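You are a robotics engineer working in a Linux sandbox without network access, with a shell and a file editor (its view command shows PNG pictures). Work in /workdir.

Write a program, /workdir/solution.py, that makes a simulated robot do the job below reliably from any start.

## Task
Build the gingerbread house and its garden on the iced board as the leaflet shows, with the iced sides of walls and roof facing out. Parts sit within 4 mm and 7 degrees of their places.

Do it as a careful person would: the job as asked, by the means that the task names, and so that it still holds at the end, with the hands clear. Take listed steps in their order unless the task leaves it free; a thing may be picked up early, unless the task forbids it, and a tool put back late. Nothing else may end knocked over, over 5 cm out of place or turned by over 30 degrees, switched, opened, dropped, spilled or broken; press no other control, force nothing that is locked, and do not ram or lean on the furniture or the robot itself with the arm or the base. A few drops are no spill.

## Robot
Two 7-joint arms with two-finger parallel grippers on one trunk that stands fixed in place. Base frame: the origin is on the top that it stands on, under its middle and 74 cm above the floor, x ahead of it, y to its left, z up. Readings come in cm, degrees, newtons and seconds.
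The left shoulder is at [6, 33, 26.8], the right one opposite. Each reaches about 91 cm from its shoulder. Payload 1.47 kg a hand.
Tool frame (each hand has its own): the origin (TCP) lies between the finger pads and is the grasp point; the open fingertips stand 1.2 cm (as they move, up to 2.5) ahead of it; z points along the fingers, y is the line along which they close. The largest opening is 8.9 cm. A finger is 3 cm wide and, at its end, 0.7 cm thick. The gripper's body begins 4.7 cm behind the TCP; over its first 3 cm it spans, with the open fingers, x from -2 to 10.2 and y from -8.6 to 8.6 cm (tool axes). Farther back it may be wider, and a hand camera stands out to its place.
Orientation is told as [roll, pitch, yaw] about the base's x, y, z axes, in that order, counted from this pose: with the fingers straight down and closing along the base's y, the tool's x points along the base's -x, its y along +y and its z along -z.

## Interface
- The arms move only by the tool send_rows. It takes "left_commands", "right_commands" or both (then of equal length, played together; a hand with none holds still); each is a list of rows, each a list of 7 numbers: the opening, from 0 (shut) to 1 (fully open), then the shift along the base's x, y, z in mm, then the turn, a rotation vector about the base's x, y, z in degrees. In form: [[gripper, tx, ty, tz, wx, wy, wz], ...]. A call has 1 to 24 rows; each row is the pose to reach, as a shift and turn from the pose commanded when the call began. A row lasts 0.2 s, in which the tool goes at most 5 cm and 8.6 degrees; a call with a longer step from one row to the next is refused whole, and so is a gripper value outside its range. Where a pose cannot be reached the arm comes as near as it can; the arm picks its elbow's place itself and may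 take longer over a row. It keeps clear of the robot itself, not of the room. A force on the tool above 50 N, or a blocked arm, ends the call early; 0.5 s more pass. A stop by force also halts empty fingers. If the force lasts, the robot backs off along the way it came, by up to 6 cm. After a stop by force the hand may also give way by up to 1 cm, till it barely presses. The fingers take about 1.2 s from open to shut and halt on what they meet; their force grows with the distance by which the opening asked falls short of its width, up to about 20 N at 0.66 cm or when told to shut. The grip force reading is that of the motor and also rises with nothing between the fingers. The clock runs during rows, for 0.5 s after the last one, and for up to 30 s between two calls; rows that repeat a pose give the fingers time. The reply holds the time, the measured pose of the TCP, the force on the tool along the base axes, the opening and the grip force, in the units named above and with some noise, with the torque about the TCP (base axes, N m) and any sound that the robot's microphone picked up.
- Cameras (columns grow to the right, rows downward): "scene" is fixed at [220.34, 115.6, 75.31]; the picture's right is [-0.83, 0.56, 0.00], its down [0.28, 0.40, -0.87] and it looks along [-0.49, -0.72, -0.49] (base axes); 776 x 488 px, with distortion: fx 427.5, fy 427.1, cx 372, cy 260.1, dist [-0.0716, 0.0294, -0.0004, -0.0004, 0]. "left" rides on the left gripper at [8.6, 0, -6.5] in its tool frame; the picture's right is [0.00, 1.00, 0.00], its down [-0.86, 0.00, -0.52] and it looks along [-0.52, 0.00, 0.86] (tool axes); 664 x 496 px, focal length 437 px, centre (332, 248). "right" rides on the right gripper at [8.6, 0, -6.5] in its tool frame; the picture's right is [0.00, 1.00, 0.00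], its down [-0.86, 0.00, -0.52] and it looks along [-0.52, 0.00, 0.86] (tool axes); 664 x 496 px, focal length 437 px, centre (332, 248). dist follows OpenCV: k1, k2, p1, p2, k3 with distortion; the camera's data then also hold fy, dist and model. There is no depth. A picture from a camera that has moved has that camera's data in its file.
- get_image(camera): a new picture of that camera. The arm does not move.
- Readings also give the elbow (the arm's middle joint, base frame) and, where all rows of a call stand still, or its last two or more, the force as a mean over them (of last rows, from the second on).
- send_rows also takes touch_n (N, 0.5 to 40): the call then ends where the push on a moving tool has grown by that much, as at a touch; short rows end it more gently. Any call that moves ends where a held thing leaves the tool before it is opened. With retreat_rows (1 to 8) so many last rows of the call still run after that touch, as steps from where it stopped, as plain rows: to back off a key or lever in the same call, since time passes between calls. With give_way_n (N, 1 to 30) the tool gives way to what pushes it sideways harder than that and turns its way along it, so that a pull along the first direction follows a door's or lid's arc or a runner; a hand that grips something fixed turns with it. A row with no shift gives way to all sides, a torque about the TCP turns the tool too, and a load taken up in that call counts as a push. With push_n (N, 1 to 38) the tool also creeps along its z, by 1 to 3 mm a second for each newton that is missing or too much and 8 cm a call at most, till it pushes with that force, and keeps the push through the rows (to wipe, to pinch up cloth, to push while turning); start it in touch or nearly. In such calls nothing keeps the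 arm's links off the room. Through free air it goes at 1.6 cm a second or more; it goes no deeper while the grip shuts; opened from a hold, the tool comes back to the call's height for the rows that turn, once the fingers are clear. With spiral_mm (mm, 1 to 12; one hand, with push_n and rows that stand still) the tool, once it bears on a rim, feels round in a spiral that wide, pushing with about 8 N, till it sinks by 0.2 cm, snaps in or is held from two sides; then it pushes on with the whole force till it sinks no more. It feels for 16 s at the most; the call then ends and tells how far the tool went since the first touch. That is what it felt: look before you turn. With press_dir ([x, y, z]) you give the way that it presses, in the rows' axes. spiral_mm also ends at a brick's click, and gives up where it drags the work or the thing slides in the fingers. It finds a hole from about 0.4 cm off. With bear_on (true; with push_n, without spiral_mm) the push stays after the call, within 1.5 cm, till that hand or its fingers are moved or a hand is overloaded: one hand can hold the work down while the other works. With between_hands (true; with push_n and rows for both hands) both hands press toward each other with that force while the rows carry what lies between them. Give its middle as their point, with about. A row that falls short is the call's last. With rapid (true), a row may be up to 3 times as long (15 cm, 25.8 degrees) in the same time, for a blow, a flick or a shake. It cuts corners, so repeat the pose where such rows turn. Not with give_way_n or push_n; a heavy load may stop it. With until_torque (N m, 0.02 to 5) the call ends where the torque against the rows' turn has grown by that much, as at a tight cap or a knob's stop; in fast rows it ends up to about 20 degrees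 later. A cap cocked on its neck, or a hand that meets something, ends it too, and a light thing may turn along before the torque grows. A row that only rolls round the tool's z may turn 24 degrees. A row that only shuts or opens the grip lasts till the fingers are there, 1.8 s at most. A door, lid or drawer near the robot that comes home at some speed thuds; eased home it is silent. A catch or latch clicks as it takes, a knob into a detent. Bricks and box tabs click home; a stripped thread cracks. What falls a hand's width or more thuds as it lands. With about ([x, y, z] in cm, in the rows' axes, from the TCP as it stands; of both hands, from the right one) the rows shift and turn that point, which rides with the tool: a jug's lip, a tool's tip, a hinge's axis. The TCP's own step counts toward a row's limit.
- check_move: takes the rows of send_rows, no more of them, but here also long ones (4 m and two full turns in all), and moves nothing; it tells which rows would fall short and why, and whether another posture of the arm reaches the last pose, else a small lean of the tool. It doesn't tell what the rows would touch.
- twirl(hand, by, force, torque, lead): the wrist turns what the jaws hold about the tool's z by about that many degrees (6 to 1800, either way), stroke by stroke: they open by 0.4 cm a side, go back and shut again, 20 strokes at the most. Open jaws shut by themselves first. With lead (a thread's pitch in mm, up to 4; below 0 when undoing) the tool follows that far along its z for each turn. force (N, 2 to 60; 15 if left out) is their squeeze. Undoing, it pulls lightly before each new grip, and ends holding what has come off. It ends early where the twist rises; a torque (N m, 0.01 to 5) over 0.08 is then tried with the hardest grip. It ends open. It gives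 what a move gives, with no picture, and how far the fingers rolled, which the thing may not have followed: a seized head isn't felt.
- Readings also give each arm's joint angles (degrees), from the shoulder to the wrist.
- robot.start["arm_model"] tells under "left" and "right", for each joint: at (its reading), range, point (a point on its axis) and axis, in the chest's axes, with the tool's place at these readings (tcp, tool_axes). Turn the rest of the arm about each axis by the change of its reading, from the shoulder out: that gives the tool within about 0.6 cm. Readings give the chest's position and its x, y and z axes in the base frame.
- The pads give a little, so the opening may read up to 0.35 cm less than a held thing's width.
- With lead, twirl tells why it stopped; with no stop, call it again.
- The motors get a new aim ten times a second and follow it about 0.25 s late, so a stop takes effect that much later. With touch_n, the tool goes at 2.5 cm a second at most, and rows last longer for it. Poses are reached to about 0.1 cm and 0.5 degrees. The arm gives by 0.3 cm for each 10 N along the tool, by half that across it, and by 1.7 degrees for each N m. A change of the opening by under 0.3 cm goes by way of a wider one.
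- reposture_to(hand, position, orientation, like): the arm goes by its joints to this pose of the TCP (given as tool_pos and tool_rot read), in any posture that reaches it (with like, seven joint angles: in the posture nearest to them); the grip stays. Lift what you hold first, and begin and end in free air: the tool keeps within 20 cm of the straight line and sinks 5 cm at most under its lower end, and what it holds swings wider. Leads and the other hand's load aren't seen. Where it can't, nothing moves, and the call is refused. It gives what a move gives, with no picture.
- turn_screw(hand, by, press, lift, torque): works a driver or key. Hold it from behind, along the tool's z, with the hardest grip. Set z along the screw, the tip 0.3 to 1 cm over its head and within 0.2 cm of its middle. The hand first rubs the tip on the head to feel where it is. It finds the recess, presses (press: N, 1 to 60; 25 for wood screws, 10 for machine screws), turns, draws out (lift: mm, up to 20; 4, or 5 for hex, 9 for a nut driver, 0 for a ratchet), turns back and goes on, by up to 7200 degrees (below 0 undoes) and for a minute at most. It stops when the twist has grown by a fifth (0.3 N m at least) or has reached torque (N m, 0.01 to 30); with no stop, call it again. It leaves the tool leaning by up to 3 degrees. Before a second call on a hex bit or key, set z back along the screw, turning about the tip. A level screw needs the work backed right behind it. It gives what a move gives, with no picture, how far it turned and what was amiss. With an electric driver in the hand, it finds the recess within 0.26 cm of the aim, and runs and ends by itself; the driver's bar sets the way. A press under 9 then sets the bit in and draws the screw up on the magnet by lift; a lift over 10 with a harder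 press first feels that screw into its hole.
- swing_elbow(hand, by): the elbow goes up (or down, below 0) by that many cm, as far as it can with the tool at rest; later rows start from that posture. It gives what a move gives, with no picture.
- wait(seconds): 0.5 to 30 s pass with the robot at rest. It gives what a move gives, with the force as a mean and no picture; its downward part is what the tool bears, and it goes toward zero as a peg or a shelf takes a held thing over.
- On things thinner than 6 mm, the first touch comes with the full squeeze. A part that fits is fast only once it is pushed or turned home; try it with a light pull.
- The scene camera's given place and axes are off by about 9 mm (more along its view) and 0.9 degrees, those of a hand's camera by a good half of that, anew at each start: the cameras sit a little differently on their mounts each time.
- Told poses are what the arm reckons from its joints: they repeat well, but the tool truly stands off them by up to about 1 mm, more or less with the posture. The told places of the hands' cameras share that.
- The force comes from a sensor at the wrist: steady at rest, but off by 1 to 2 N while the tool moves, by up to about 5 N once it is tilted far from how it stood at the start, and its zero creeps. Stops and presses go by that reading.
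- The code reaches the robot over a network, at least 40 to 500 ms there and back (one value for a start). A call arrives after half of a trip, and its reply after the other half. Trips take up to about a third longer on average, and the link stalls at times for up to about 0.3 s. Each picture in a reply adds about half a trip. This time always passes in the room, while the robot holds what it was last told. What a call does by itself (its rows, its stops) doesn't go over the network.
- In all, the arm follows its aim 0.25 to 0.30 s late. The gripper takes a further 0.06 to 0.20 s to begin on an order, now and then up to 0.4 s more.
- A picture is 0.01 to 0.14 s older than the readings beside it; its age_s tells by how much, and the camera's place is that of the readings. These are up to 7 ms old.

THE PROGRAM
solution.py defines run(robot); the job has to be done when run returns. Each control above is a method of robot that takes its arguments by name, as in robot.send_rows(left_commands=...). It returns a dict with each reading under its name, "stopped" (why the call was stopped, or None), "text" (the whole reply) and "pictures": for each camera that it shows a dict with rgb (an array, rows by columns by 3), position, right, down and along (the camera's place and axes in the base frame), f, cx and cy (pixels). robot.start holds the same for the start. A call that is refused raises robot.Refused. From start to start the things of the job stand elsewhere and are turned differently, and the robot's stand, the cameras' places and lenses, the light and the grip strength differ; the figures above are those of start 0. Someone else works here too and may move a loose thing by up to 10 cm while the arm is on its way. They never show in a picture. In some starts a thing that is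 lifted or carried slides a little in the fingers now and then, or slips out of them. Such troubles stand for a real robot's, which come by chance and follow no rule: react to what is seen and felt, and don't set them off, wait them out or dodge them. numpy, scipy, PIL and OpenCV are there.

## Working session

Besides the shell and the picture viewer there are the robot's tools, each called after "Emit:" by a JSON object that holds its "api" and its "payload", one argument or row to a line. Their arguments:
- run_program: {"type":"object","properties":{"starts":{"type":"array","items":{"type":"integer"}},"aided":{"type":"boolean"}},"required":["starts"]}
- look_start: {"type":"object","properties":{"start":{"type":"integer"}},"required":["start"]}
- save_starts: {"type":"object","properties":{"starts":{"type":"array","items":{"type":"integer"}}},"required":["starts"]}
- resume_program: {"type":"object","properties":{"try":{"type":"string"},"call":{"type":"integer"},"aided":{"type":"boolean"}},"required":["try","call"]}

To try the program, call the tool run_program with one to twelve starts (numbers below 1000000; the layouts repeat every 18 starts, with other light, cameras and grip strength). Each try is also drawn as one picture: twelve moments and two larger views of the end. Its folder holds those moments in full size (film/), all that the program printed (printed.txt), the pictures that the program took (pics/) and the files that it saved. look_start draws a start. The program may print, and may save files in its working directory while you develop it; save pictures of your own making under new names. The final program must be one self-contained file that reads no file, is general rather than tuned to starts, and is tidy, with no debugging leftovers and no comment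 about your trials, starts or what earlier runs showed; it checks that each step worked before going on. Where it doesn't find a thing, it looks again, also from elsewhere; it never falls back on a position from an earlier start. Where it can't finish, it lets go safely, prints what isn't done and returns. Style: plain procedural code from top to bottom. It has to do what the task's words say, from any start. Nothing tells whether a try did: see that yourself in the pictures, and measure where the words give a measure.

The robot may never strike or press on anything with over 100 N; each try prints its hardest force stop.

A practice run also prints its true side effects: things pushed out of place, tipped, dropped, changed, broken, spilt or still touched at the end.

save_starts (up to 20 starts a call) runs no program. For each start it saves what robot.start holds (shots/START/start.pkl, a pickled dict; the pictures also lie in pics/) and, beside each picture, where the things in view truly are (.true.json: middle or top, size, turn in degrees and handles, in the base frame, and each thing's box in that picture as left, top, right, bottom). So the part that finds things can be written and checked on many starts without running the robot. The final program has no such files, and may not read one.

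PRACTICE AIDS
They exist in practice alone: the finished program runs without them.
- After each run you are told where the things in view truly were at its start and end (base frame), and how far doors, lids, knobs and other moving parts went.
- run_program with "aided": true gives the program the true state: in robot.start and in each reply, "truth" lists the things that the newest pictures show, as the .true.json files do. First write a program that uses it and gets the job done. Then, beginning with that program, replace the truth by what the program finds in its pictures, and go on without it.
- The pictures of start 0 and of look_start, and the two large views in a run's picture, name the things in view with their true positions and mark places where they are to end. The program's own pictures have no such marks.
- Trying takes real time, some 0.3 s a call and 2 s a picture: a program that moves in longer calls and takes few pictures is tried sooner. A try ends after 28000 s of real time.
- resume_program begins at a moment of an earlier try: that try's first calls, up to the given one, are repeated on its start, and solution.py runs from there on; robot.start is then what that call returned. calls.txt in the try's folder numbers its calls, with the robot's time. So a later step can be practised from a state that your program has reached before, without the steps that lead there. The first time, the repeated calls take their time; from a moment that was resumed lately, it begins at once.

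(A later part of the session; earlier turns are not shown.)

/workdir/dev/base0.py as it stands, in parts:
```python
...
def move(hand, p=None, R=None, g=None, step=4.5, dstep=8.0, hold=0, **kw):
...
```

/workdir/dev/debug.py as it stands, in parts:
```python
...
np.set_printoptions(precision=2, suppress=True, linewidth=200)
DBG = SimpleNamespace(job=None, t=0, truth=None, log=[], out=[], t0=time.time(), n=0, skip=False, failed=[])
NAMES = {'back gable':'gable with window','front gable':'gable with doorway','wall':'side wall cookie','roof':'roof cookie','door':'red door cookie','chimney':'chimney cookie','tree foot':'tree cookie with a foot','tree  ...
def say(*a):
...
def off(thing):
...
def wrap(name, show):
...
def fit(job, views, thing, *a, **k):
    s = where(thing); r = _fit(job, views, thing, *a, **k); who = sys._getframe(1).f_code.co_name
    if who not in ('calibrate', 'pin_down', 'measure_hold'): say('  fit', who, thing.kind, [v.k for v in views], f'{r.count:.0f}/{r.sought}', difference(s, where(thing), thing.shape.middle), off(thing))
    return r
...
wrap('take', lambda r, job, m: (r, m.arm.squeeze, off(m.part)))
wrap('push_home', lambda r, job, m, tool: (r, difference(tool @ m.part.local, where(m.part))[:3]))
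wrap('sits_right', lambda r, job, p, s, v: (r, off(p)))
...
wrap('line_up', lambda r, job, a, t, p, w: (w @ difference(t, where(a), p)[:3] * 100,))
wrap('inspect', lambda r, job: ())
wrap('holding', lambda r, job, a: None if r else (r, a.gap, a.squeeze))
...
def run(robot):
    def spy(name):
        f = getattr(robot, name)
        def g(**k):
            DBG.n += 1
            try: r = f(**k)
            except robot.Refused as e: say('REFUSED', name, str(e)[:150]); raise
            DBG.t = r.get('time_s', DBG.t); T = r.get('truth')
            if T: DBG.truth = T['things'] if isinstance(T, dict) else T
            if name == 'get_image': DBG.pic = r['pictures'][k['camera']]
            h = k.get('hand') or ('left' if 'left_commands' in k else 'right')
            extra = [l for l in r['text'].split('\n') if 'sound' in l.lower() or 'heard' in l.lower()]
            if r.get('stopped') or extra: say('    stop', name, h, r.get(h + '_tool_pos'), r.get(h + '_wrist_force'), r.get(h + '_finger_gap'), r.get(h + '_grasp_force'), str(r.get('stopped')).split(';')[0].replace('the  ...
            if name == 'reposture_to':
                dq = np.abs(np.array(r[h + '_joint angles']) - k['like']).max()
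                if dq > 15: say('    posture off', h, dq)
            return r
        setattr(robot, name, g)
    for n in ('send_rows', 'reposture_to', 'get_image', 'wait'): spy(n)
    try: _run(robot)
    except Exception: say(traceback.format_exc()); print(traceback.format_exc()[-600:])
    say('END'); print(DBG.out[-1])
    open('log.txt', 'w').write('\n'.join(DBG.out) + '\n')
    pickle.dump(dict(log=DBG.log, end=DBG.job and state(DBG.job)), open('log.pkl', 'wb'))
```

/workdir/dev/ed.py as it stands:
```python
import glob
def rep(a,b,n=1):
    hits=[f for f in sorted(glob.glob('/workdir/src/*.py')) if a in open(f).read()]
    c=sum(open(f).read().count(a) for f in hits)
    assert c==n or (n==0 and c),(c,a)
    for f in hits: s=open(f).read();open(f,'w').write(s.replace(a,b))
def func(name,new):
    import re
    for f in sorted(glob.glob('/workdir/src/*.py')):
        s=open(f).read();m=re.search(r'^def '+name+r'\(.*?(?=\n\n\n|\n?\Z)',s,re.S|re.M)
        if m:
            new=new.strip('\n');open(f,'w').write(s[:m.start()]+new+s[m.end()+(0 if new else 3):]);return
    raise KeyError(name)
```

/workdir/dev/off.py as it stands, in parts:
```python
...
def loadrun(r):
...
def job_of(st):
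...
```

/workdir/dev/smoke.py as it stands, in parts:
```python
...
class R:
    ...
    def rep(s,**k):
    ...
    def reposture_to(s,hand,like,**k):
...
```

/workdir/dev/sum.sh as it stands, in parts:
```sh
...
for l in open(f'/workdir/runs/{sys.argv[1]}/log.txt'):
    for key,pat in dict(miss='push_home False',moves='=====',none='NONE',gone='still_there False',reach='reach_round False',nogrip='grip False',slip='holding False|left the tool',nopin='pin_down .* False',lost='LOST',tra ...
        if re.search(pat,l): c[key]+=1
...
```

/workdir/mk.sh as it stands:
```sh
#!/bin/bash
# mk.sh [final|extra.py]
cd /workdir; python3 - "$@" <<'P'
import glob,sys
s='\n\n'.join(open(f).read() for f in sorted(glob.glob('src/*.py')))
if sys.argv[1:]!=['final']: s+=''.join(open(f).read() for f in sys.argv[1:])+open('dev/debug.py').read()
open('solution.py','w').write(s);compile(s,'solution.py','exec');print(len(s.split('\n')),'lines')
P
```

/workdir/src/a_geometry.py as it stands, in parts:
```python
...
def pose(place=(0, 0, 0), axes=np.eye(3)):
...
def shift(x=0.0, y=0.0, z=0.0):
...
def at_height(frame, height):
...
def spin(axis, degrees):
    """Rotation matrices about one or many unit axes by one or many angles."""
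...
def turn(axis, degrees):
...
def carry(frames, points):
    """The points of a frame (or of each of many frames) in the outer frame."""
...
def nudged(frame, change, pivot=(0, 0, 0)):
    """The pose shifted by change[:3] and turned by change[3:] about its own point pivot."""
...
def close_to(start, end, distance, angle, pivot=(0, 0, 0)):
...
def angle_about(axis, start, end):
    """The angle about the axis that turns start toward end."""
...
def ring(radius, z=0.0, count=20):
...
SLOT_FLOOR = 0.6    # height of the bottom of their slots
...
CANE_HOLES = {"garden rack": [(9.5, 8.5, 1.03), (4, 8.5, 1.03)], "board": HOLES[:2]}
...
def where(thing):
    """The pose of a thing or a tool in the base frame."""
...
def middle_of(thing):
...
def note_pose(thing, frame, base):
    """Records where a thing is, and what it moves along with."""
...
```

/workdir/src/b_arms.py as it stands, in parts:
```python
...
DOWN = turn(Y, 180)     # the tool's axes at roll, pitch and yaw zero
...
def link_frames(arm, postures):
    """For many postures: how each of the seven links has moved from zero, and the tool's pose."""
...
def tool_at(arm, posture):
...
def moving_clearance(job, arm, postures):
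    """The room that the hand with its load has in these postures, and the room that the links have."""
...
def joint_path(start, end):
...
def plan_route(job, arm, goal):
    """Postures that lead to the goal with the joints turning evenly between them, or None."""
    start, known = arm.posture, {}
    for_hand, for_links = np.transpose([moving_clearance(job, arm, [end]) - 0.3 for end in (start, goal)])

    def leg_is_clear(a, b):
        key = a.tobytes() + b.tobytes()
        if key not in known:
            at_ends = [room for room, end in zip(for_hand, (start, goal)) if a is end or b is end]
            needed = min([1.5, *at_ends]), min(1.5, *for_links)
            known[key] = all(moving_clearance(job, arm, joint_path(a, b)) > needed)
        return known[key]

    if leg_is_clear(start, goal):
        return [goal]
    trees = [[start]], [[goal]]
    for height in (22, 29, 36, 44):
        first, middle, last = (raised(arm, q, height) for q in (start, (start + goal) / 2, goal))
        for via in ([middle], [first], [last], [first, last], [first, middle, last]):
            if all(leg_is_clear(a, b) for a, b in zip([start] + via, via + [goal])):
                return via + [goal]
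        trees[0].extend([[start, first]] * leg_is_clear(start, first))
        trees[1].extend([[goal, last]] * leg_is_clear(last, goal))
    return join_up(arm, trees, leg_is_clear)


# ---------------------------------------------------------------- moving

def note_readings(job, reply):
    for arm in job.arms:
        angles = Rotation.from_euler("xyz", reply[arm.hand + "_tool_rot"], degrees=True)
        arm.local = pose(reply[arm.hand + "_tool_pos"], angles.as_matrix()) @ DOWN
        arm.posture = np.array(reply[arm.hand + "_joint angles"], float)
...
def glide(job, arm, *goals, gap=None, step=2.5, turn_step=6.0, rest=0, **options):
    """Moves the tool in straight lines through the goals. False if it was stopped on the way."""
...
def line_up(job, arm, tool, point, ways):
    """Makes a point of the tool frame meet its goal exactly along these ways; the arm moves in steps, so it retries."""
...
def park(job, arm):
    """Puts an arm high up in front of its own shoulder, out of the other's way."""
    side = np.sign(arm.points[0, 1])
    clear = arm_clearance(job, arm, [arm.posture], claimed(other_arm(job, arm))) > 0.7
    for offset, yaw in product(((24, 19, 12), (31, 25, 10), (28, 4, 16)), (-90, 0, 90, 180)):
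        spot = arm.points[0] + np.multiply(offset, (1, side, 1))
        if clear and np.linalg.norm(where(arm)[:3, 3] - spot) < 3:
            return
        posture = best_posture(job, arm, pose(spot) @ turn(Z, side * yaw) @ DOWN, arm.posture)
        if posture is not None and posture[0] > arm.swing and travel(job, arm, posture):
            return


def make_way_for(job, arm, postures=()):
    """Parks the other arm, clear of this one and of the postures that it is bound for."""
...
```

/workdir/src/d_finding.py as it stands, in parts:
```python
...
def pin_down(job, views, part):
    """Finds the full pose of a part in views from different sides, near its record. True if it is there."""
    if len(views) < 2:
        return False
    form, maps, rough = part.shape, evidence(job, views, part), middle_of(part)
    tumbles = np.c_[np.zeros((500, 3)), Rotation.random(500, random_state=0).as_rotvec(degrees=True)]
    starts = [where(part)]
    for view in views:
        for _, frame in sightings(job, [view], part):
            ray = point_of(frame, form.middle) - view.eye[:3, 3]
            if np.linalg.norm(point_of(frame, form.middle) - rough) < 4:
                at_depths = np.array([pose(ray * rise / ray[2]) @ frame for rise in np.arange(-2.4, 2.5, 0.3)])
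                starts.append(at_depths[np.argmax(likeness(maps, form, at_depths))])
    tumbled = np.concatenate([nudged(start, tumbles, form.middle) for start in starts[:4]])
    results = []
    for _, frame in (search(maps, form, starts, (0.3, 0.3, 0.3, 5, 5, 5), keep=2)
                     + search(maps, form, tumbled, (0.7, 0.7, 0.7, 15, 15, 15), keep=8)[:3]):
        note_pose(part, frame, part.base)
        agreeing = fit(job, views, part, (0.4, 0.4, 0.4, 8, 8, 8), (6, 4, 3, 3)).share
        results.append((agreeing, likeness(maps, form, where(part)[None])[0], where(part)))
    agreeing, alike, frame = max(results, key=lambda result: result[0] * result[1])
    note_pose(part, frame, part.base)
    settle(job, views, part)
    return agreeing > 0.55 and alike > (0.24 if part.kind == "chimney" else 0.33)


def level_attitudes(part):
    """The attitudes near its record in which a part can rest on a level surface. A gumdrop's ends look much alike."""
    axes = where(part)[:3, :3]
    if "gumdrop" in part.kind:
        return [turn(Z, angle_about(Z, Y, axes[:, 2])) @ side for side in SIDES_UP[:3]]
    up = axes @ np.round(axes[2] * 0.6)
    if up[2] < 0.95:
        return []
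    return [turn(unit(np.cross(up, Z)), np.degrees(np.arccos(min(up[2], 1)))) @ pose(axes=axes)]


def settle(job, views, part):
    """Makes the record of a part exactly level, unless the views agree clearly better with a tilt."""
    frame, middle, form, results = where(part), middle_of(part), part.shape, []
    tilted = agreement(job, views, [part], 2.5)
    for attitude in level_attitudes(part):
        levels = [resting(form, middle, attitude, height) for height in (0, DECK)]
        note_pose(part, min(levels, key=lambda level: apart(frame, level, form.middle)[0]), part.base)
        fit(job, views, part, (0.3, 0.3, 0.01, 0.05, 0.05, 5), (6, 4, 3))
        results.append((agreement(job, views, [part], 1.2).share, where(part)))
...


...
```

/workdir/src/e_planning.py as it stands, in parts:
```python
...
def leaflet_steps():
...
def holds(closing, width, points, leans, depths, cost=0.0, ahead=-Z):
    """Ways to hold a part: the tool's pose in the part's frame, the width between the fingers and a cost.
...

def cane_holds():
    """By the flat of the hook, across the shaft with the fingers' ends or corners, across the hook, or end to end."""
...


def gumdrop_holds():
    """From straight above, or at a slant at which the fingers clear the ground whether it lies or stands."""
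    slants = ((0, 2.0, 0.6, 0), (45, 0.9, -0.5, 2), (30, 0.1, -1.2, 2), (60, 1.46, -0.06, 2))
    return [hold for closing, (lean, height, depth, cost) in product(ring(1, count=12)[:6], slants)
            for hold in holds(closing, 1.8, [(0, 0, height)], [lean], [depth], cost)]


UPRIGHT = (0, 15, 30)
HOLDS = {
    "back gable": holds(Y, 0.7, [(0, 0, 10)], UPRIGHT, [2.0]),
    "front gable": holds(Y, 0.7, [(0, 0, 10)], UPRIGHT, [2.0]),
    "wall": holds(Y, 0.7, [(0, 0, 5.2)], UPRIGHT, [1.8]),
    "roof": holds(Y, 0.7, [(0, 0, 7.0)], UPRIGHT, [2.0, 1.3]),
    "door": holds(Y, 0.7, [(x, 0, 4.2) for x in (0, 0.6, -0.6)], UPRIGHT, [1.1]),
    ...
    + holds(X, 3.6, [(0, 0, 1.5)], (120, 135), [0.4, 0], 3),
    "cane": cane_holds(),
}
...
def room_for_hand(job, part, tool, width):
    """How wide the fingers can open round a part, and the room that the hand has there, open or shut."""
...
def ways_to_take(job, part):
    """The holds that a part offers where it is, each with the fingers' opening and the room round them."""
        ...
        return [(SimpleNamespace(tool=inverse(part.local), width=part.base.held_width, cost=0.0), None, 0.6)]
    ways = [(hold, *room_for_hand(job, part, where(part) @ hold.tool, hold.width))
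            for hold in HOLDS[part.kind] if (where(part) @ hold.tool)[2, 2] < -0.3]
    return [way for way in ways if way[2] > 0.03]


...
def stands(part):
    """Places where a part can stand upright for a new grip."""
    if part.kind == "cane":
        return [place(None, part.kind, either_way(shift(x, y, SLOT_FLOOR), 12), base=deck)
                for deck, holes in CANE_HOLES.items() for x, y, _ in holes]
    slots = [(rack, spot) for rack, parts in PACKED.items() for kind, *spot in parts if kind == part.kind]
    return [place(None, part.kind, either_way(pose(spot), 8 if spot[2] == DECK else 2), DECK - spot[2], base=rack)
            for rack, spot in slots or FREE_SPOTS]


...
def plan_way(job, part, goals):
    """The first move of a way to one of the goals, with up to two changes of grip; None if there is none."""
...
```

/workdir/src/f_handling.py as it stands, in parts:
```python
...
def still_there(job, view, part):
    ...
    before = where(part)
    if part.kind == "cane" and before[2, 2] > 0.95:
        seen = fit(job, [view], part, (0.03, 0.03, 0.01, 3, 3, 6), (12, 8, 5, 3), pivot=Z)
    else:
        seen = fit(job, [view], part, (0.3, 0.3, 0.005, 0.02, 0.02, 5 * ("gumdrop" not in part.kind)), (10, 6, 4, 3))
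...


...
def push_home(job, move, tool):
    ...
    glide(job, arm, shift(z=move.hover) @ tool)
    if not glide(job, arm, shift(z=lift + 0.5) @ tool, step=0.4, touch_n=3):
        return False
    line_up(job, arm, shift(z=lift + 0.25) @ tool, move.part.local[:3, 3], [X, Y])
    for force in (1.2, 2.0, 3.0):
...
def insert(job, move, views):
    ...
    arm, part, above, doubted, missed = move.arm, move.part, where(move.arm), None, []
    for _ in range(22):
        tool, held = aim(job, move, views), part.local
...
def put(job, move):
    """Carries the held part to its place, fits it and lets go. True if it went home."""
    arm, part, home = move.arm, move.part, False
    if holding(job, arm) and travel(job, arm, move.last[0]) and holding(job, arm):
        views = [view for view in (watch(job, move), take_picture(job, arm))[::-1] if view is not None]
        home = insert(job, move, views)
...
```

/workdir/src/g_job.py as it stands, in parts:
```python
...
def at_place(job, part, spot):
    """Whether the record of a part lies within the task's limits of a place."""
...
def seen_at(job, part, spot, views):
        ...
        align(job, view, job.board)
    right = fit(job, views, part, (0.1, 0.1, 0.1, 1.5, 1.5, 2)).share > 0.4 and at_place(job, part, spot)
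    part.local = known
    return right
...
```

```bash
cd /workdir && python3 - <<'E'
exec(open('dev/ed.py').read())
rep('''    for_hand, for_links = np.transpose([moving_clearance(job, arm, [end]) - 0.3 for end in (start, goal)])

    def leg_is_clear(a, b):
        key = a.tobytes() + b.tobytes()
        if key not in known:
            at_ends = [room for room, end in zip(for_hand, (start, goal)) if a is end or b is end]
            needed = min([1.5, *at_ends]), min(1.5, *for_links)
            known[key] = all(moving_clearance(job, arm, joint_path(a, b)) > needed)
        return known[key]

    if leg_is_clear(start, goal):
''','''    at_start, at_goal = (np.minimum(moving_clearance(job, arm, [end]) - 0.3, 1.5) for end in (start, goal))
    on_the_way = 1.5, max(min(at_start[1], at_goal[1]), 0.3)

    def leg_is_clear(a, b):
        key = a.tobytes() + b.tobytes()
        if key not in known:
            at_ends = [room for room, end in ((at_start, start), (at_goal, goal)) if a is end or b is end]
            known[key] = all(moving_clearance(job, arm, joint_path(a, b)) > np.min([on_the_way, *at_ends], axis=0))
        return known[key]

    if at_goal[1] < -0.3:
        return None
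    if leg_is_clear(start, goal):
''')
rep('for height in (22, 29, 36, 44):','for height in (17, 22, 29, 36, 44):')
func('reposture','''
def bulges(arm, posture):
    """Whether the even way into a posture strays so far from a straight one that the robot might take another."""
    path = link_frames(arm, np.linspace(arm.posture, posture, 13))[-1][:, :3, 3]
    line = np.linspace(path[0], path[-1], 13)
    return np.linalg.norm(path - line, axis=1).max() > 9 or line[:, 2].min() - path[:, 2].min() > 2.5


def reposture(job, arm, posture, halvings=2):
    """Turns the joints evenly into a posture, in shorter legs where the robot won't go in one."""
    tool, halves = tool_at(arm, posture), ((arm.posture + posture) / 2, posture)
    if bulges(arm, posture) and halvings > -2:
        return all(reposture(job, arm, end, halvings - 1) for end in halves)
    angles = Rotation.from_matrix((tool @ DOWN)[:3, :3]).as_euler("xyz", degrees=True)
    try:
        note_readings(job, job.robot.reposture_to(hand=arm.hand, position=tool[:3, 3].tolist(),
                                                  orientation=angles.tolist(), like=posture.tolist()))
    except job.robot.Refused:
        if halvings > 0:
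            return all(reposture(job, arm, end, halvings - 1) for end in halves)
        glide(job, arm, *link_frames(arm, np.linspace(arm.posture, posture, 4)[1:])[-1], touch_n=8)
    return close_to(where(arm), tool, 1.0, 4.0)
''')
rep('''    for offset, yaw in product(((24, 19, 12), (31, 25, 10), (28, 4, 16)), (-90, 0, 90, 180)):
''','''    for offset, yaw in product(PARKING, (-90, 0, 90, 180)):
''')
rep('''# ---------------------------------------------------------------- moving

''','''# ---------------------------------------------------------------- moving

PARKING = [(24, 19, 12), (31, 25, 10), (37, 25, 10), (41, 12, 12), (28, 4, 16)]     # ahead, out and up from a shoulder


''')
func('cane_holds','''
def hook_holds():
    """A cane by the flat of its hook, across the hook, or end to end."""
    result = holds(Y, 0.96, [(0.7, 0, 7.0)], UPRIGHT, [1.6]) + holds(X, 2.98, [(1.03, 0, 6.2)], [90], [0.38], 1.0)
    for slant, width in ((12, 8.1), (3, 8.0), (21, 8.0)):
        across, _, along = spin(Y, slant).T
        result += holds(along, width, [(0.49, 0, 4.04) + x * across for x in (0, 0.7, -0.7)], [90], [0.38], 1.5, across)
    return result


@lru_cache(maxsize=None)
def shaft_holds(roll):
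    """A cane across its shaft with the fingers' ends or corners, closing at an angle to the plane of its hook."""
    result = []
    for lean, heights, cost in ((90, (4.2, 3.2, 2.1, 1.0), 0), (75, (4.2, 3.2), 0.2), (60, (3.8, 2.6), 0.6),
                                (45, (3.2, 2.0), 1.0)):
        depth = (0.38 - 1.5 * np.cos(np.radians(lean))) / np.sin(np.radians(lean))
        result += holds(spin(Z, roll) @ X, 0.96, [(0, 0, z) for z in heights], [lean], [depth], cost)
    return result
''')
rep('"cane": cane_holds(),','"cane": hook_holds(),')
func('gumdrop_holds','''
def gumdrop_holds():
    """From its tip, at a slant at which the fingers clear the ground whether it lies or stands, or from its side."""
    slants = ((0, 2.0, 0.6, 0), (45, 0.9, -0.5, 2), (30, 0.1, -1.2, 2), (60, 1.46, -0.06, 2))
    result = [hold for closing, (lean, height, depth, cost) in product(ring(1, count=12)[:6], slants)
              for hold in holds(closing, 1.8, [(0, 0, height)], [lean], [depth], cost)]
    return (result + holds(X, 1.8, [(0, 0, z) for z in (1.3, 0.5, 2.1)], [90], [0.5], 2)
            + [hold for side in (Y, -Y) for hold in holds(Z, 2.9, [(x, 0, 1.45) for x in (0, 0.9, -0.9)],
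                                                          [0], [0.6], 3, side)])
''')
rep('''    ways = [(hold, *room_for_hand(job, part, where(part) @ hold.tool, hold.width))
            for hold in HOLDS[part.kind] if (where(part) @ hold.tool)[2, 2] < -0.3]
''','''    offered, up = HOLDS[part.kind], where(part)[2, :3]
    if part.kind == "cane":
        offered = offered + shaft_holds(0 if up[2] > 0.9 else round(angle_about(Z, Y, up) / 15) * 15 % 180)
    ways = [(hold, *room_for_hand(job, part, where(part) @ hold.tool, hold.width))
            for hold in offered if (where(part) @ hold.tool)[2, 2] < -0.3]
''')
func('push_home','''
def meets_side(job, arm):
    """Whether the held part meets the side of a hole when it is moved a little across."""
    here = where(arm)
    met = not glide(job, arm, here @ shift(y=0.4), step=0.06, touch_n=1.2)
    glide(job, arm, here)
    return met


def push_home(job, move, tool):
    """Lowers the part into its place until it bears. True if it went in, False if it met the rim.

    A cane's rounded end finds the hole if it is pushed again.
    """
    arm, lift, rounded = move.arm, move.spot.lift, move.part.kind == "cane"
    glide(job, arm, shift(z=move.hover) @ tool)
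    if not glide(job, arm, shift(z=lift + 0.5) @ tool, step=0.4, touch_n=3) and not rounded:
        return False
    line_up(job, arm, at_height(tool, where(arm)[2, 3] - 0.25), move.part.local[:3, 3], [X, Y])
    for force in (1.2, 2.0, 3.0) + (3.0,) * rounded:
        glide(job, arm, at_height(where(arm), tool[2, 3] - 0.15), step=0.1, touch_n=force)
        to_go = where(arm)[2, 3] - tool[2, 3]
        if to_go < 0.2 or (to_go > lift - 0.35 and (force > 2.5 or not rounded)):
            break
    return to_go < 0.3 or (rounded and to_go < lift - 0.45 and meets_side(job, arm))
''')
rep('for _ in range(22):','for _ in range(18):')
rep('''def settle(job, views, part):
    """Makes the record of a part exactly level, unless the views agree clearly better with a tilt."""
''','''def hole_under(job, part):
    """The deck in which a cane stands and the bottom of its hole, or None."""
    for kind, holes in CANE_HOLES.items():
        for foot in carry(where(job.large[kind]), [(x, y, SLOT_FLOOR) for x, y, _ in holes]):
            if part.kind == "cane" and where(part)[2, 2] > 0.95 and np.linalg.norm(where(part)[:3, 3] - foot) < 1.3:
                return job.large[kind], foot
    return None


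def fit_in_hole(job, views, cane):
    """Finds which way a cane leans in its hole, and tells how well the views agree."""
    (deck, foot), results = hole_under(job, cane), []
    upright = pose(foot) @ turn(Z, angle_about(Z, X, where(cane)[:3, 0]))
    for lean in np.r_[[(0, 0, 0)], ring(5.5, count=6)]:
        note_pose(cane, nudged(upright, np.r_[0, 0, 0, lean], Z), deck)
        results.append((fit(job, views, cane, (0.05, 0.05, 0.02, 2, 2, 3), (8, 5, 3), pivot=Z), cane.local))
    seen, cane.local = max(results, key=lambda result: result[0].count)
    return seen


def settle(job, views, part):
    """Makes the record of a part exactly level, unless the views agree clearly better with a tilt."""
''')
rep('''    settle(job, views, part)
    return agreeing''','''    (fit_in_hole if hole_under(job, part) else settle)(job, views, part)
    return agreeing''')
rep('''    if part.kind == "cane" and before[2, 2] > 0.95:
        seen = fit(job, [view], part, (0.03, 0.03, 0.01, 3, 3, 6), (12, 8, 5, 3), pivot=Z)
''','''    if hole_under(job, part):
        seen = fit_in_hole(job, [view], part)
''')
rep('''    if "gumdrop" in part.kind:
        return close_to(local''','''    if part.kind == "cane":
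        turned = angle_about(Z, local[:3, 0], spot.poses[0][:3, 0])
        return close_to(local, spot.poses[0], 0.4, 12, Z) and abs(turned) < 7     # its hole bounds the lean
    if "gumdrop" in part.kind:
        return close_to(local''')
rep('''    right = fit(job, views, part, (0.1, 0.1, 0.1, 1.5, 1.5, 2)).share > 0.4 and at_place(job, part, spot)
''','''    if hole_under(job, part):
        seen = fit_in_hole(job, views, part)
    else:
        seen = fit(job, views, part, (0.1, 0.1, 0.1, 1.5, 1.5, 2))
    right = seen.share > 0.4 and at_place(job, part, spot)
''')
rep('''    arm, part, home = move.arm, move.part, False
''','''    arm, part, home = move.arm, move.part, False
    make_way_for(job, arm, move.last)
''')
s=open('dev/debug.py').read()
s=s.replace("if who not in ('calibrate', 'pin_down', 'measure_hold')","if who not in ('calibrate', 'pin_down', 'measure_hold', 'fit_in_hole')")
s=s.replace("wrap('inspect'","wrap('fit_in_hole', lambda r, job, v, p: ([x.k for x in v], f'{r.count:.0f}/{r.sought}', where(p)[2, :2] * 57.3, angle_about(Z, X, where(p)[:3, 0]), off(p)))\nwrap('meets_side', lambda r, job, a: (r,))\nwrap('inspect'")
s=s.replace("""            try: r = f(**k)
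            except robot.Refused as e: say(""","""            if name == 'reposture_to' and DBG.job: DBG.legs.append(dict(n=DBG.n, k=len(DBG.log) - 1, hand=k['hand'], like=k['like'], q=[a.posture for a in DBG.job.arms], gap=[a.gap for a in DBG.job.arms], t0=DBG.t + min(time.process_time() - DBG.cpu, 30), end=None))
            try: r = f(**k)
            except robot.Refused as e: say(""")
s=s.replace("            DBG.t = r.get('time_s', DBG.t);","            DBG.t = r.get('time_s', DBG.t + min(time.process_time() - DBG.cpu, 30)); DBG.cpu = time.process_time();")
s=s.replace("""            if name == 'reposture_to':
""","""            if name == 'reposture_to':
                if DBG.job: DBG.legs[-1].update(end=r[h + '_joint angles'], t1=DBG.t, stopped=r.get('stopped'))
""")
s=s.replace("failed=[])","failed=[], legs=[], cpu=0)").replace("dict(log=DBG.log,","dict(legs=DBG.legs, log=DBG.log,")
s=s.replace("if 'sound' in l.lower() or 'heard' in l.lower()]","if 'sound' in l.lower() or 'heard' in l.lower() or 'leant' in l]")
open('dev/debug.py','w').write(s)
s=open('dev/sum.sh').read().replace("off='posture off'","off='posture off',leant='leant',side='meets_side',FORCE='passed its limit'");open('dev/sum.sh','w').write(s)
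E
./mk.sh && python3 dev/lint.py && cat dev/smoke.py | head -60
```

```text
2115 lines
unused []
long []
# runs solution.py against a kinematic stand-in with the vision results stubbed
import sys,pickle,os,glob
src=open('/workdir/solution.py').read();parts=src.split('# ======== debug add-on')
exec(parts[0])
D=pickle.load(open(f'/workdir/runs/{sys.argv[1]}/log.pkl','rb'));st=D['log'][-1 if len(sys.argv)<3 else int(sys.argv[2])]['state']
os.chdir('/tmp');rnd=np.random.default_rng(1)
class R:
    class Refused(Exception): pass
    def __init__(s):
        s.A={a['hand']:SimpleNamespace(**a) for a in st['arms']};s.start=s.rep()
    def rep(s,**k):
        r=dict(stopped=None,text='',time_s=0,**k)
        for h,a in s.A.items():
            r.update({h+'_tool_pos':a.local[:3,3],h+'_tool_rot':Rotation.from_matrix((a.local@DOWN)[:3,:3]).as_euler('xyz',degrees=True),h+'_joint angles':a.posture,h+'_finger_gap':a.gap+.2,h+'_grasp_force':3.5,h+'_wrist_force':rnd.normal(size=3)*.4})
        return r
    def wait(s,**k): return s.rep()
    def reposture_to(s,hand,like,**k):
        a=s.A[hand];a.posture=np.array(like);a.local=tool_at(a,a.posture);return s.rep()
    def send_rows(s,**k):
        for h,a in s.A.items():
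            rows=k.get(h+'_commands')
            if rows:
                r=np.array(rows[2 if k.get('touch_n')==1.2 and rnd.random()<.3 else -1]);a.gap=r[0]*8.88;a.local=nudged(a.local,r[1:]/(10,10,10,1,1,1));P=postures_for(a,a.local)
                if len(P): a.posture=P[np.argmin(np.abs(P-a.posture).sum(1))]
        return s.rep()
    def get_image(s,camera):
        p=dict(D['log'][5]['pic']);p['rgb']=cv2.imdecode(p['rgb'],1)[...,::-1].copy();E=s.A[camera].local@s.A[camera].mount
        p.update(position=E[:3,3],right=E[:3,0],down=E[:3,1],along=E[:3,2]);return s.rep(pictures={camera:p})
def load_arm(start,hand): return SimpleNamespace(**st['arms'][hand=='right'])
def survey(job):
    for k,l,b,p,lost in st['things'][1:]:
        if k in('chimney','cane'): LOOSE.append(l);continue
        t=add_thing(job,k,l.copy(),None if b is None else job.things[b])
        if k in PATTERNS: job.large[k]=t
    job.board=job.large['board'];return [1]
LOOSE=[]
def find(job,part,views): part.local=LOOSE.pop(0);return True
def agreement(*a): return SimpleNamespace(count=50,sought=60,share=.8)
def fit(*a,**k): return SimpleNamespace(count=50,sought=60,share=.8)
def search(maps,form,g,*a,**k): return [(1,g[0])]
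def evidence(*a): return []
if len(parts)>1: exec(parts[1])
run(R())
```

```bash
cd /workdir && python3 - <<'E'
exec(open('dev/ed.py').read())
rep('''step=0.4, touch_n=3) and not rounded:
        return False
    line_up(job, arm, at_height(tool, where(arm)[2, 3] - 0.25), move''','''step=0.4, touch_n=3):
        return False
    line_up(job, arm, shift(z=lift + 0.25) @ tool, move''')
E
./mk.sh; cat > dev/t24.py <<'E'
# t24.py RUN step-name : plan the way of the loose part at the end of a run
exec(open('dev/off.py').read())
D=loadrun(sys.argv[1]);j=job_of(D['end'] if len(sys.argv)<4 else D['log'][int(sys.argv[3])]['state']);spot=[s for s in leaflet_steps() if s.name==sys.argv[2]][0]
p=[t for t in j.things if t.kind==spot.kind and t.place is None][0];print(middle_of(p),where(p)[2,:3],len(ways_to_take(j,p)))
for _ in range(3):
    t=time.time();m=plan_way(j,p,[spot])
    if m is None: print('NONE',time.time()-t);break
    print(m.spot.name or m.spot.base,m.spot.lift,m.arm.hand,m.hold.width,m.hold.cost,round(m.total,1),m.gap,round(time.time()-t))
    p.base,p.local=j.large[m.spot.base],m.target
    if m.spot is spot:break
E
(python3 dev/t24.py 029_start21 "right candy cane"; python3 dev/t24.py 029_start24 "gumdrop 3") & timeout 500 python3 dev/smoke.py 023_start7 | tail -5; wait
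```

```text
2115 lines
[38.34 39.06  1.4 ] [-0.94 -0.35  0.01] 16
garden rack 1.2 left 0.96 0.2 3.3 1.46 11
right candy cane 1.2 left 0.96 0.0 1.6 2.36 0
[61.89 35.38  0.9 ] [ 0. -1. -0.] 3
garden rack 0 left 1.8 2.5 4.4 3.2 37
garden rack 0.0 left 1.8 2.0 6.4 3.2 27
gumdrop 3 1.2 left 1.8 0.0 1.8 3.2 2
The house and its garden are built.
[707 0s/143 p156] END
```

Emit:
{"api": "run_program", "payload": {
  "starts": [18,19,22,23,27,31,39,44],
  "aided": true
}}

```text
start 18: the program ran to its end; ended at 1538 s after 1018 calls; force stops 0; side effects: none; picture: runs/032_start18/film.png
truly, at the start (base frame, cm): iced board middle [44.2, 5.7, 0.9], turned 102.0 degrees; gable with doorway middle [42.6, -33.4, 6.2], turned 86.0 degrees; gable with window middle [35.2, -32.8, 6.2], turned 86.0 degrees; red door cookie middle [44.2, 40.6, 3.2], turned 91.0 degrees; chimney cookie middle [47.5, 21.4, 2.7], turned 116.0 degrees; side wall cookie middle [50.6, -34.0, 3.8], turned 86.0 degrees; roof cookie middle [43.7, -19.4, 4.4], turned 86.0 degrees; tree cookie with a foot middle [43.9, 27.5, 3.6], turned 91.0 degrees; tree cookie with a tip middle [37.9, 27.4, 3.8], turned 91.0 degrees; candy cane middle [40.3, 55.3, 0.5], turned -71.0 degrees; side wall cookie middle [51.7, -20.0, 3.8], turned 86.0 degrees; roof cookie middle [36.2, -18.8, 4.4], turned 86.0 degrees; tree cookie with a foot middle [43.8, 34.0, 3.6], turned 91.0 degrees; tree cookie with a tip middle [37.8, 33.9, 3.8], turned 91.0 degrees; candy cane middle [61.3, 58.3, 0.5], turned -13.0 degrees; gumdrop middle [52.8, 34.2, 3.3], turned 91.0 degrees
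truly, at the end (base frame, cm): iced board middle [44.2, 5.7, 0.9], turned 102.0 degrees; gable with doorway middle [44.8, 5.9, 6.2], turned 102.0 degrees; gable with window middle [36.8, 4.1, 6.2], turned -78.0 degrees; red door cookie middle [46.6, 8.0, 3.2], turned 12.0 degrees; chimney cookie middle [40.8, 5.0, 13.6], turned 102.0 degrees; roof cookie middle [41.6, 1.8, 9.5], turned 12.0 degrees; tree cookie with a foot middle [50.6, -2.6, 3.6], turned 102.0 degrees; tree cookie with a tip middle [50.6, -2.6, 5.0], turned 12.0 degrees; candy cane middle [41.3, -6.6, 4.6], turned -78.0 degrees; side wall cookie middle [39.9, 9.5, 3.8], turned -168.0 degrees; roof cookie middle [40.1, 8.3, 9.5], turned -168.0 degrees; tree cookie with a foot middle [46.6, 16.0, 3.6], turned -78.0 degrees; tree cookie with a tip middle [46.6, 16.0, 5.0], turned 12.0 degrees; candy cane middle [36.4, 15.7, 4.6], turned 103.0 degrees; gumdrop middle [53.0, 2.1, 2.1], turned 102.0 degrees; gumdrop middle [52.3, 5.6, 2.1], turned 81.0 degrees
The house and its garden are built.
[1018 1538s/3337 p207] END

start 19: the program ran to its end; ended at 1375 s after 959 calls; force stops 0; side effects: none; picture: runs/032_start19/film.png
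truly, at the start (base frame, cm): iced board middle [43.0, 2.0, 0.9], turned 90.0 degrees; gable with doorway middle [42.0, -34.9, 6.2], turned 85.0 degrees; gable with window middle [34.5, -34.2, 6.2], turned 85.0 degrees; red door cookie middle [45.0, 34.5, 3.2], turned 90.0 degrees; chimney cookie middle [44.9, 47.7, 2.1], turned 137.0 degrees; side wall cookie middle [49.9, -35.6, 3.8], turned 85.0 degrees; roof cookie middle [43.3, -20.9, 4.4], turned 85.0 degrees; tree cookie with a foot middle [44.5, 21.5, 3.6], turned 90.0 degrees; tree cookie with a tip middle [38.5, 21.5, 3.8], turned 90.0 degrees; candy cane middle [30.1, 43.3, 0.5], turned -156.0 degrees; side wall cookie middle [51.3, -21.7, 3.8], turned 85.0 degrees; roof cookie middle [35.8, -20.2, 4.4], turned 85.0 degrees; tree cookie with a foot middle [44.5, 28.0, 3.6], turned 90.0 degrees; tree cookie with a tip middle [38.5, 28.0, 3.8], turned 90.0 degrees; candy cane middle [48.8, 54.8, 0.5], turned -89.0 degrees; gumdrop middle [53.5, 28.0, 3.3], turned 90.0 degrees
truly, at the end (base frame, cm): iced board middle [43.0, 2.0, 0.9], turned 90.0 degrees; gable with doorway middle [43.7, 2.0, 6.2], turned 90.0 degrees; gable with window middle [35.4, 2.0, 6.2], turned -90.0 degrees; red door cookie middle [45.8, 3.8, 3.2], turned 0.0 degrees; chimney cookie middle [39.6, 2.0, 13.6], turned -90.0 degrees; side wall cookie middle [39.5, -2.6, 3.8], turned 0.0 degrees; roof cookie middle [39.6, -1.3, 9.5], turned 0.0 degrees; tree cookie with a foot middle [47.5, -7.5, 3.6], turned 90.0 degrees; tree cookie with a tip middle [47.5, -7.5, 5.0], turned 0.0 degrees; candy cane middle [37.5, 13.4, 4.6], turned 90.0 degrees; side wall cookie middle [39.5, 6.6, 3.8], turned 180.0 degrees; roof cookie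 middle [39.6, 5.3, 9.5], turned 180.0 degrees; tree cookie with a foot middle [47.5, 11.4, 3.6], turned 90.0 degrees; tree cookie with a tip middle [47.6, 11.4, 5.0], turned 0.0 degrees; candy cane middle [37.6, -9.4, 4.6], turned -90.0 degrees; gumdrop middle [50.8, -3.4, 2.1], turned -89.0 degrees
The house and its garden are built.
[959 1375s/2985 p185] END

start 22: the program ran to its end; ended at 1616 s after 1012 calls; force stops 0; side effects: none; picture: runs/032_start22/film.png
truly, at the start (base frame, cm): iced board middle [45.7, -6.3, 0.9], turned 91.0 degrees; gable with doorway middle [44.7, -42.4, 6.2], turned 91.0 degrees; gable with window middle [37.2, -42.5, 6.2], turned 91.0 degrees; red door cookie middle [45.0, 29.5, 3.2], turned 90.0 degrees; chimney cookie middle [61.5, 20.8, 2.1], turned -110.0 degrees; side wall cookie middle [52.7, -42.2, 3.8], turned 91.0 degrees; roof cookie middle [44.4, -28.4, 4.4], turned 91.0 degrees; tree cookie with a foot middle [44.5, 16.5, 3.6], turned 90.0 degrees; tree cookie with a tip middle [38.5, 16.5, 3.8], turned 90.0 degrees; candy cane middle [27.6, 46.4, 0.5], turned 27.0 degrees; side wall cookie middle [52.4, -28.2, 3.8], turned 91.0 degrees; roof cookie middle [36.9, -28.5, 4.4], turned 91.0 degrees; tree cookie with a foot middle [44.5, 23.0, 3.6], turned 90.0 degrees; tree cookie with a tip middle [38.5, 23.0, 3.8], turned 90.0 degrees; candy cane middle [31.6, 23.1, 0.5], turned 166.0 degrees; gumdrop middle [53.5, 23.0, 3.3], turned 90.0 degrees
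truly, at the end (base frame, cm): iced board middle [45.7, -6.3, 0.9], turned 91.0 degrees; gable with doorway middle [46.4, -6.3, 6.2], turned 91.0 degrees; red door cookie middle [48.5, -4.4, 3.2], turned 1.0 degrees; chimney cookie middle [42.3, -6.4, 13.6], turned -89.0 degrees; roof cookie middle [42.3, -9.7, 9.5], turned 1.0 degrees; tree cookie with a foot middle [50.4, -15.7, 3.6], turned 91.0 degrees; tree cookie with a tip middle [50.4, -15.6, 5.0], turned 1.0 degrees; candy cane middle [40.4, -17.8, 4.6], turned -89.0 degrees; side wall cookie middle [42.1, -1.7, 3.8], turned -179.0 degrees; roof cookie middle [42.2, -3.0, 9.5], turned -179.0 degrees; tree cookie with a foot middle [50.1, 3.3, 3.6], turned 91.0 degrees; tree cookie with a tip middle [50.1, 3.3, 5.0], turned 1.0 degrees; candy cane middle [40.1, 5.0, 4.6], turned 91.0 degrees; gumdrop middle [53.7, -11.5, 2.1], turned 91.0 degrees; gumdrop middle [53.6, -7.9, 2.1], turned 92.0 degrees; gumdrop middle [53.5, -4.3, 2.1], turned 35.0 degrees
The house and its garden are built.
[1012 1616s/3409 p195] END

start 23: the program ran to its end; ended at 1742 s after 955 calls; force stops 0; side effects: none; picture: runs/032_start23/film.png
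truly, at the start (base frame, cm): iced board middle [40.5, -3.1, 0.9], turned 90.0 degrees; gable with doorway middle [44.1, -40.2, 6.2], turned 87.0 degrees; gable with window middle [36.6, -39.8, 6.2], turned 87.0 degrees; red door cookie middle [45.0, 29.5, 3.2], turned 90.0 degrees; chimney cookie middle [42.6, 45.7, 2.1], turned -32.0 degrees; side wall cookie middle [52.1, -40.7, 3.8], turned 87.0 degrees; roof cookie middle [44.9, -26.3, 4.4], turned 87.0 degrees; tree cookie with a foot middle [44.5, 16.5, 3.6], turned 90.0 degrees; tree cookie with a tip middle [38.5, 16.5, 3.8], turned 90.0 degrees; candy cane middle [19.6, 34.8, 0.5], turned -42.0 degrees; side wall cookie middle [52.9, -26.7, 3.8], turned 87.0 degrees; roof cookie middle [37.4, -25.8, 4.4], turned 87.0 degrees; tree cookie with a foot middle [44.5, 23.0, 3.6], turned 90.0 degrees; tree cookie with a tip middle [38.5, 23.0, 3.8], turned 90.0 degrees; candy cane middle [61.2, 13.3, 0.5], turned 145.0 degrees; gumdrop middle [53.5, 23.0, 3.3], turned 90.0 degrees
truly, at the end (base frame, cm): iced board middle [40.5, -3.1, 0.9], turned 90.0 degrees; gable with doorway middle [41.2, -3.1, 6.2], turned 90.0 degrees; gable with window middle [32.9, -3.1, 6.2], turned -90.0 degrees; red door cookie middle [43.4, -1.3, 3.2], turned 0.0 degrees; chimney cookie middle [37.1, -3.1, 13.6], turned 90.0 degrees; side wall cookie middle [37.0, -7.7, 3.8], turned 0.0 degrees; roof cookie middle [36.9, -6.4, 9.5], turned 0.0 degrees; tree cookie with a foot middle [45.0, -12.6, 3.6], turned 90.0 degrees; tree cookie with a tip middle [45.1, -12.6, 5.0], turned 0.0 degrees; candy cane middle [35.0, -14.5, 4.6], turned -91.0 degrees; side wall cookie middle [37.1, 1.6, 3.8], turned 180.0 degrees; roof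 cookie middle [37.1, 0.3, 9.5], turned 180.0 degrees; tree cookie with a foot middle [45.1, 6.4, 3.6], turned 90.0 degrees; tree cookie with a tip middle [45.1, 6.4, 5.0], turned 0.0 degrees; candy cane middle [35.1, 8.3, 4.6], turned 90.0 degrees; gumdrop middle [48.3, -8.5, 2.1], turned 90.0 degrees
The house and its garden are built.
[955 1741s/3382 p191] END

start 27: the program ran to its end; ended at 1786 s after 1152 calls; force stops 0; side effects: none; picture: runs/032_start27/film.png
truly, at the start (base frame, cm): iced board middle [43.5, 0.4, 0.9], turned 91.0 degrees; gable with doorway middle [44.9, -42.2, 6.2], turned 99.0 degrees; gable with window middle [37.5, -43.4, 6.2], turned 99.0 degrees; red door cookie middle [44.7, 35.4, 3.2], turned 93.0 degrees; chimney cookie middle [43.0, 47.7, 2.1], turned -62.0 degrees; side wall cookie middle [52.8, -40.9, 3.8], turned 99.0 degrees; roof cookie middle [42.7, -28.4, 4.4], turned 99.0 degrees; tree cookie with a foot middle [44.8, 22.4, 3.6], turned 93.0 degrees; tree cookie with a tip middle [38.8, 22.1, 3.8], turned 93.0 degrees; candy cane middle [58.0, 11.9, 0.5], turned 170.0 degrees; side wall cookie middle [50.5, -27.1, 3.8], turned 99.0 degrees; roof cookie middle [35.3, -29.6, 4.4], turned 99.0 degrees; tree cookie with a foot middle [44.5, 28.9, 3.6], turned 93.0 degrees; tree cookie with a tip middle [38.5, 28.6, 3.8], turned 93.0 degrees; candy cane middle [22.6, 30.1, 0.5], turned -62.0 degrees; gumdrop middle [53.5, 29.3, 3.3], turned 93.0 degrees
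truly, at the end (base frame, cm): iced board middle [43.5, 0.4, 0.9], turned 91.0 degrees; gable with doorway middle [44.2, 0.4, 6.2], turned 90.0 degrees; gable with window middle [35.9, 0.3, 6.2], turned -89.0 degrees; red door cookie middle [46.3, 2.2, 3.2], turned 0.0 degrees; chimney cookie middle [40.1, 0.4, 13.6], turned 90.0 degrees; side wall cookie middle [40.1, -4.3, 3.8], turned 1.0 degrees; roof cookie middle [40.1, -3.0, 9.5], turned 0.0 degrees; tree cookie with a foot middle [48.2, -9.1, 3.6], turned 91.0 degrees; tree cookie with a tip middle [48.2, -9.1, 5.0], turned 1.0 degrees; candy cane middle [38.2, -11.1, 4.6], turned -89.0 degrees; side wall cookie middle [40.0, 5.0, 3.8], turned -179.0 degrees; roof cookie middle [40.1, 3.7, 9.5], turned -180.0 degrees; tree cookie with a foot middle [47.9, 10.0, 3.6], turned 91.0 degrees; tree cookie with a tip middle [48.0, 10.0, 5.0], turned 0.0 degrees; candy cane middle [37.9, 11.7, 4.6], turned 90.0 degrees; gumdrop middle [51.3, -4.9, 2.1], turned 91.0 degrees
The house and its garden are built.
[1152 1786s/3572 p230] END

start 31: the program ran to its end; ended at 1693 s after 1128 calls; force stops 0; side effects: none; picture: runs/032_start31/film.png
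truly, at the start (base frame, cm): iced board middle [46.3, -4.9, 0.9], turned 6.0 degrees; gable with doorway middle [41.3, -41.0, 6.2], turned 77.0 degrees; gable with window middle [34.0, -39.3, 6.2], turned 77.0 degrees; red door cookie middle [43.4, 31.1, 3.2], turned 89.0 degrees; chimney cookie middle [62.5, 17.8, 2.1], turned -100.0 degrees; side wall cookie middle [49.0, -42.9, 3.8], turned 77.0 degrees; roof cookie middle [44.5, -27.4, 4.4], turned 77.0 degrees; tree cookie with a foot middle [42.7, 18.1, 3.6], turned 89.0 degrees; tree cookie with a tip middle [36.7, 18.2, 3.8], turned 89.0 degrees; candy cane middle [31.5, 24.0, 0.5], turned 173.0 degrees; side wall cookie middle [52.3, -29.3, 3.8], turned 77.0 degrees; roof cookie middle [37.2, -25.7, 4.4], turned 77.0 degrees; tree cookie with a foot middle [42.8, 24.6, 3.6], turned 89.0 degrees; tree cookie with a tip middle [36.8, 24.7, 3.8], turned 89.0 degrees; candy cane middle [62.3, 28.3, 0.5], turned 1.0 degrees; gumdrop middle [51.8, 24.5, 3.3], turned 89.0 degrees
truly, at the end (base frame, cm): iced board middle [46.3, -4.9, 0.9], turned 6.0 degrees; gable with doorway middle [46.3, -5.6, 6.2], turned 6.0 degrees; gable with window middle [45.5, 2.6, 6.2], turned -174.0 degrees; red door cookie middle [48.3, -7.6, 3.2], turned -84.0 degrees; chimney cookie middle [45.9, -1.5, 13.6], turned 6.0 degrees; roof cookie middle [42.6, -1.8, 9.5], turned -84.0 degrees; tree cookie with a foot middle [37.3, -10.4, 3.6], turned -174.0 degrees; tree cookie with a tip middle [37.3, -10.4, 5.0], turned -84.0 degrees; candy cane middle [56.9, 1.6, 4.7], turned 5.0 degrees; side wall cookie middle [50.5, -1.1, 3.8], turned 96.0 degrees; roof cookie middle [49.2, -1.1, 9.5], turned 96.0 degrees; tree cookie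 with a foot middle [56.2, -8.5, 3.6], turned -174.0 degrees; tree cookie with a tip middle [56.2, -8.5, 5.0], turned 96.0 degrees; candy cane middle [34.4, -0.6, 4.6], turned -174.0 degrees; gumdrop middle [41.6, -13.2, 2.1], turned 6.0 degrees; gumdrop middle [45.2, -12.9, 2.1], turned -171.0 degrees
The house and its garden are built.
[1128 1693s/3639 p232] END

start 39: the program ran to its end; ended at 1664 s after 861 calls; force stops 0; side effects: none; picture: runs/032_start39/film.png
truly, at the start (base frame, cm): iced board middle [46.0, -2.8, 0.9], turned 91.0 degrees; gable with doorway middle [47.6, -40.3, 6.2], turned 99.0 degrees; gable with window middle [40.1, -41.5, 6.2], turned 99.0 degrees; red door cookie middle [45.6, 30.9, 3.2], turned 90.0 degrees; chimney cookie middle [44.0, 45.7, 1.3], turned -177.0 degrees; side wall cookie middle [55.4, -39.0, 3.8], turned 99.0 degrees; roof cookie middle [45.3, -26.5, 4.4], turned 99.0 degrees; tree cookie with a foot middle [45.1, 17.9, 3.6], turned 90.0 degrees; tree cookie with a tip middle [39.1, 17.8, 3.8], turned 90.0 degrees; candy cane middle [40.6, 50.7, 0.5], turned 56.0 degrees; side wall cookie middle [53.2, -25.2, 3.8], turned 99.0 degrees; roof cookie middle [37.9, -27.7, 4.4], turned 99.0 degrees; tree cookie with a foot middle [45.1, 24.4, 3.6], turned 90.0 degrees; tree cookie with a tip middle [39.1, 24.3, 3.8], turned 90.0 degrees; candy cane middle [26.9, 30.2, 0.5], turned 26.0 degrees; gumdrop middle [54.1, 24.4, 3.3], turned 90.0 degrees
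truly, at the end (base frame, cm): iced board middle [46.0, -2.8, 0.9], turned 91.0 degrees; gable with doorway middle [46.7, -2.8, 6.2], turned 91.0 degrees; gable with window middle [38.3, -3.0, 6.2], turned -89.0 degrees; red door cookie middle [48.8, -0.9, 3.2], turned 1.0 degrees; chimney cookie middle [42.6, -2.9, 13.6], turned 91.0 degrees; side wall cookie middle [42.6, -7.5, 3.8], turned 1.0 degrees; roof cookie middle [42.8, -6.2, 9.5], turned 1.0 degrees; tree cookie with a foot middle [50.7, -12.2, 3.6], turned 91.0 degrees; tree cookie with a tip middle [50.7, -12.3, 5.0], turned 1.0 degrees; candy cane middle [40.8, -14.3, 4.6], turned -89.0 degrees; side wall cookie middle [42.4, 1.8, 3.8], turned -179.0 degrees; roof cookie middle [42.4, 0.5, 9.5], turned -179.0 degrees; tree cookie with a foot middle [50.3, 6.8, 3.6], turned 91.0 degrees; tree cookie with a tip middle [50.3, 6.8, 5.0], turned 1.0 degrees; candy cane middle [40.3, 8.5, 4.6], turned 91.0 degrees; gumdrop middle [54.0, -8.1, 2.1], turned 91.0 degrees
The house and its garden are built.
[861 1664s/3149 p173] END

start 44: the program ran to its end; ended at 1766 s after 1170 calls; force stops 0; side effects: none; picture: runs/032_start44/film.png
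truly, at the start (base frame, cm): iced board middle [40.3, -5.8, 0.9], turned 135.0 degrees; gable with doorway middle [65.6, -34.5, 6.2], turned 124.0 degrees; gable with window middle [59.4, -38.7, 6.2], turned 124.0 degrees; red door cookie middle [18.0, 17.3, 3.2], turned 135.0 degrees; side wall cookie middle [72.2, -30.0, 3.8], turned 124.0 degrees; roof cookie middle [57.7, -22.9, 4.4], turned 124.0 degrees; tree cookie with a foot middle [26.9, 7.8, 3.6], turned 135.0 degrees; tree cookie with a tip middle [22.6, 3.5, 3.8], turned 135.0 degrees; candy cane middle [36.3, 19.6, 0.5], turned -147.0 degrees; side wall cookie middle [64.3, -18.4, 3.8], turned 124.0 degrees; roof cookie middle [51.5, -27.2, 4.4], turned 124.0 degrees; tree cookie with a foot middle [22.3, 12.4, 3.6], turned 135.0 degrees; tree cookie with a tip middle [18.0, 8.1, 3.8], turned 135.0 degrees; candy cane middle [26.7, 31.2, 0.5], turned -126.0 degrees; gumdrop middle [28.6, 18.7, 3.3], turned 135.0 degrees; gumdrop middle [32.9, 14.5, 3.3], turned 135.0 degrees
truly, at the end (base frame, cm): iced board middle [40.3, -5.8, 0.9], turned 135.0 degrees; gable with doorway middle [40.6, -5.5, 6.2], turned 135.0 degrees; gable with window middle [34.9, -11.3, 6.2], turned -45.0 degrees; red door cookie middle [41.0, -2.6, 3.2], turned -135.0 degrees; chimney cookie middle [37.8, -8.3, 13.6], turned -45.0 degrees; side wall cookie middle [41.1, -11.6, 3.8], turned 45.0 degrees; roof cookie middle [40.2, -10.6, 9.5], turned 45.0 degrees; tree cookie with a foot middle [50.1, -9.3, 3.6], turned 135.0 degrees; tree cookie with a tip middle [50.1, -9.3, 5.0], turned 45.0 degrees; candy cane middle [28.3, -1.7, 4.6], turned 135.0 degrees; side wall cookie middle [34.5, -5.1, 3.8], turned -135.0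 degrees; roof cookie middle [35.5, -5.9, 9.5], turned -135.0 degrees; tree cookie with a foot middle [36.7, 4.0, 3.6], turned 135.0 degrees; tree cookie with a tip middle [36.7, 4.0, 5.0], turned 45.0 degrees; candy cane middle [44.5, -17.8, 4.6], turned -44.0 degrees; gumdrop middle [49.6, -4.1, 2.1], turned 135.0 degrees
The house and its garden are built.
[1170 1766s/3749 p211] END
```

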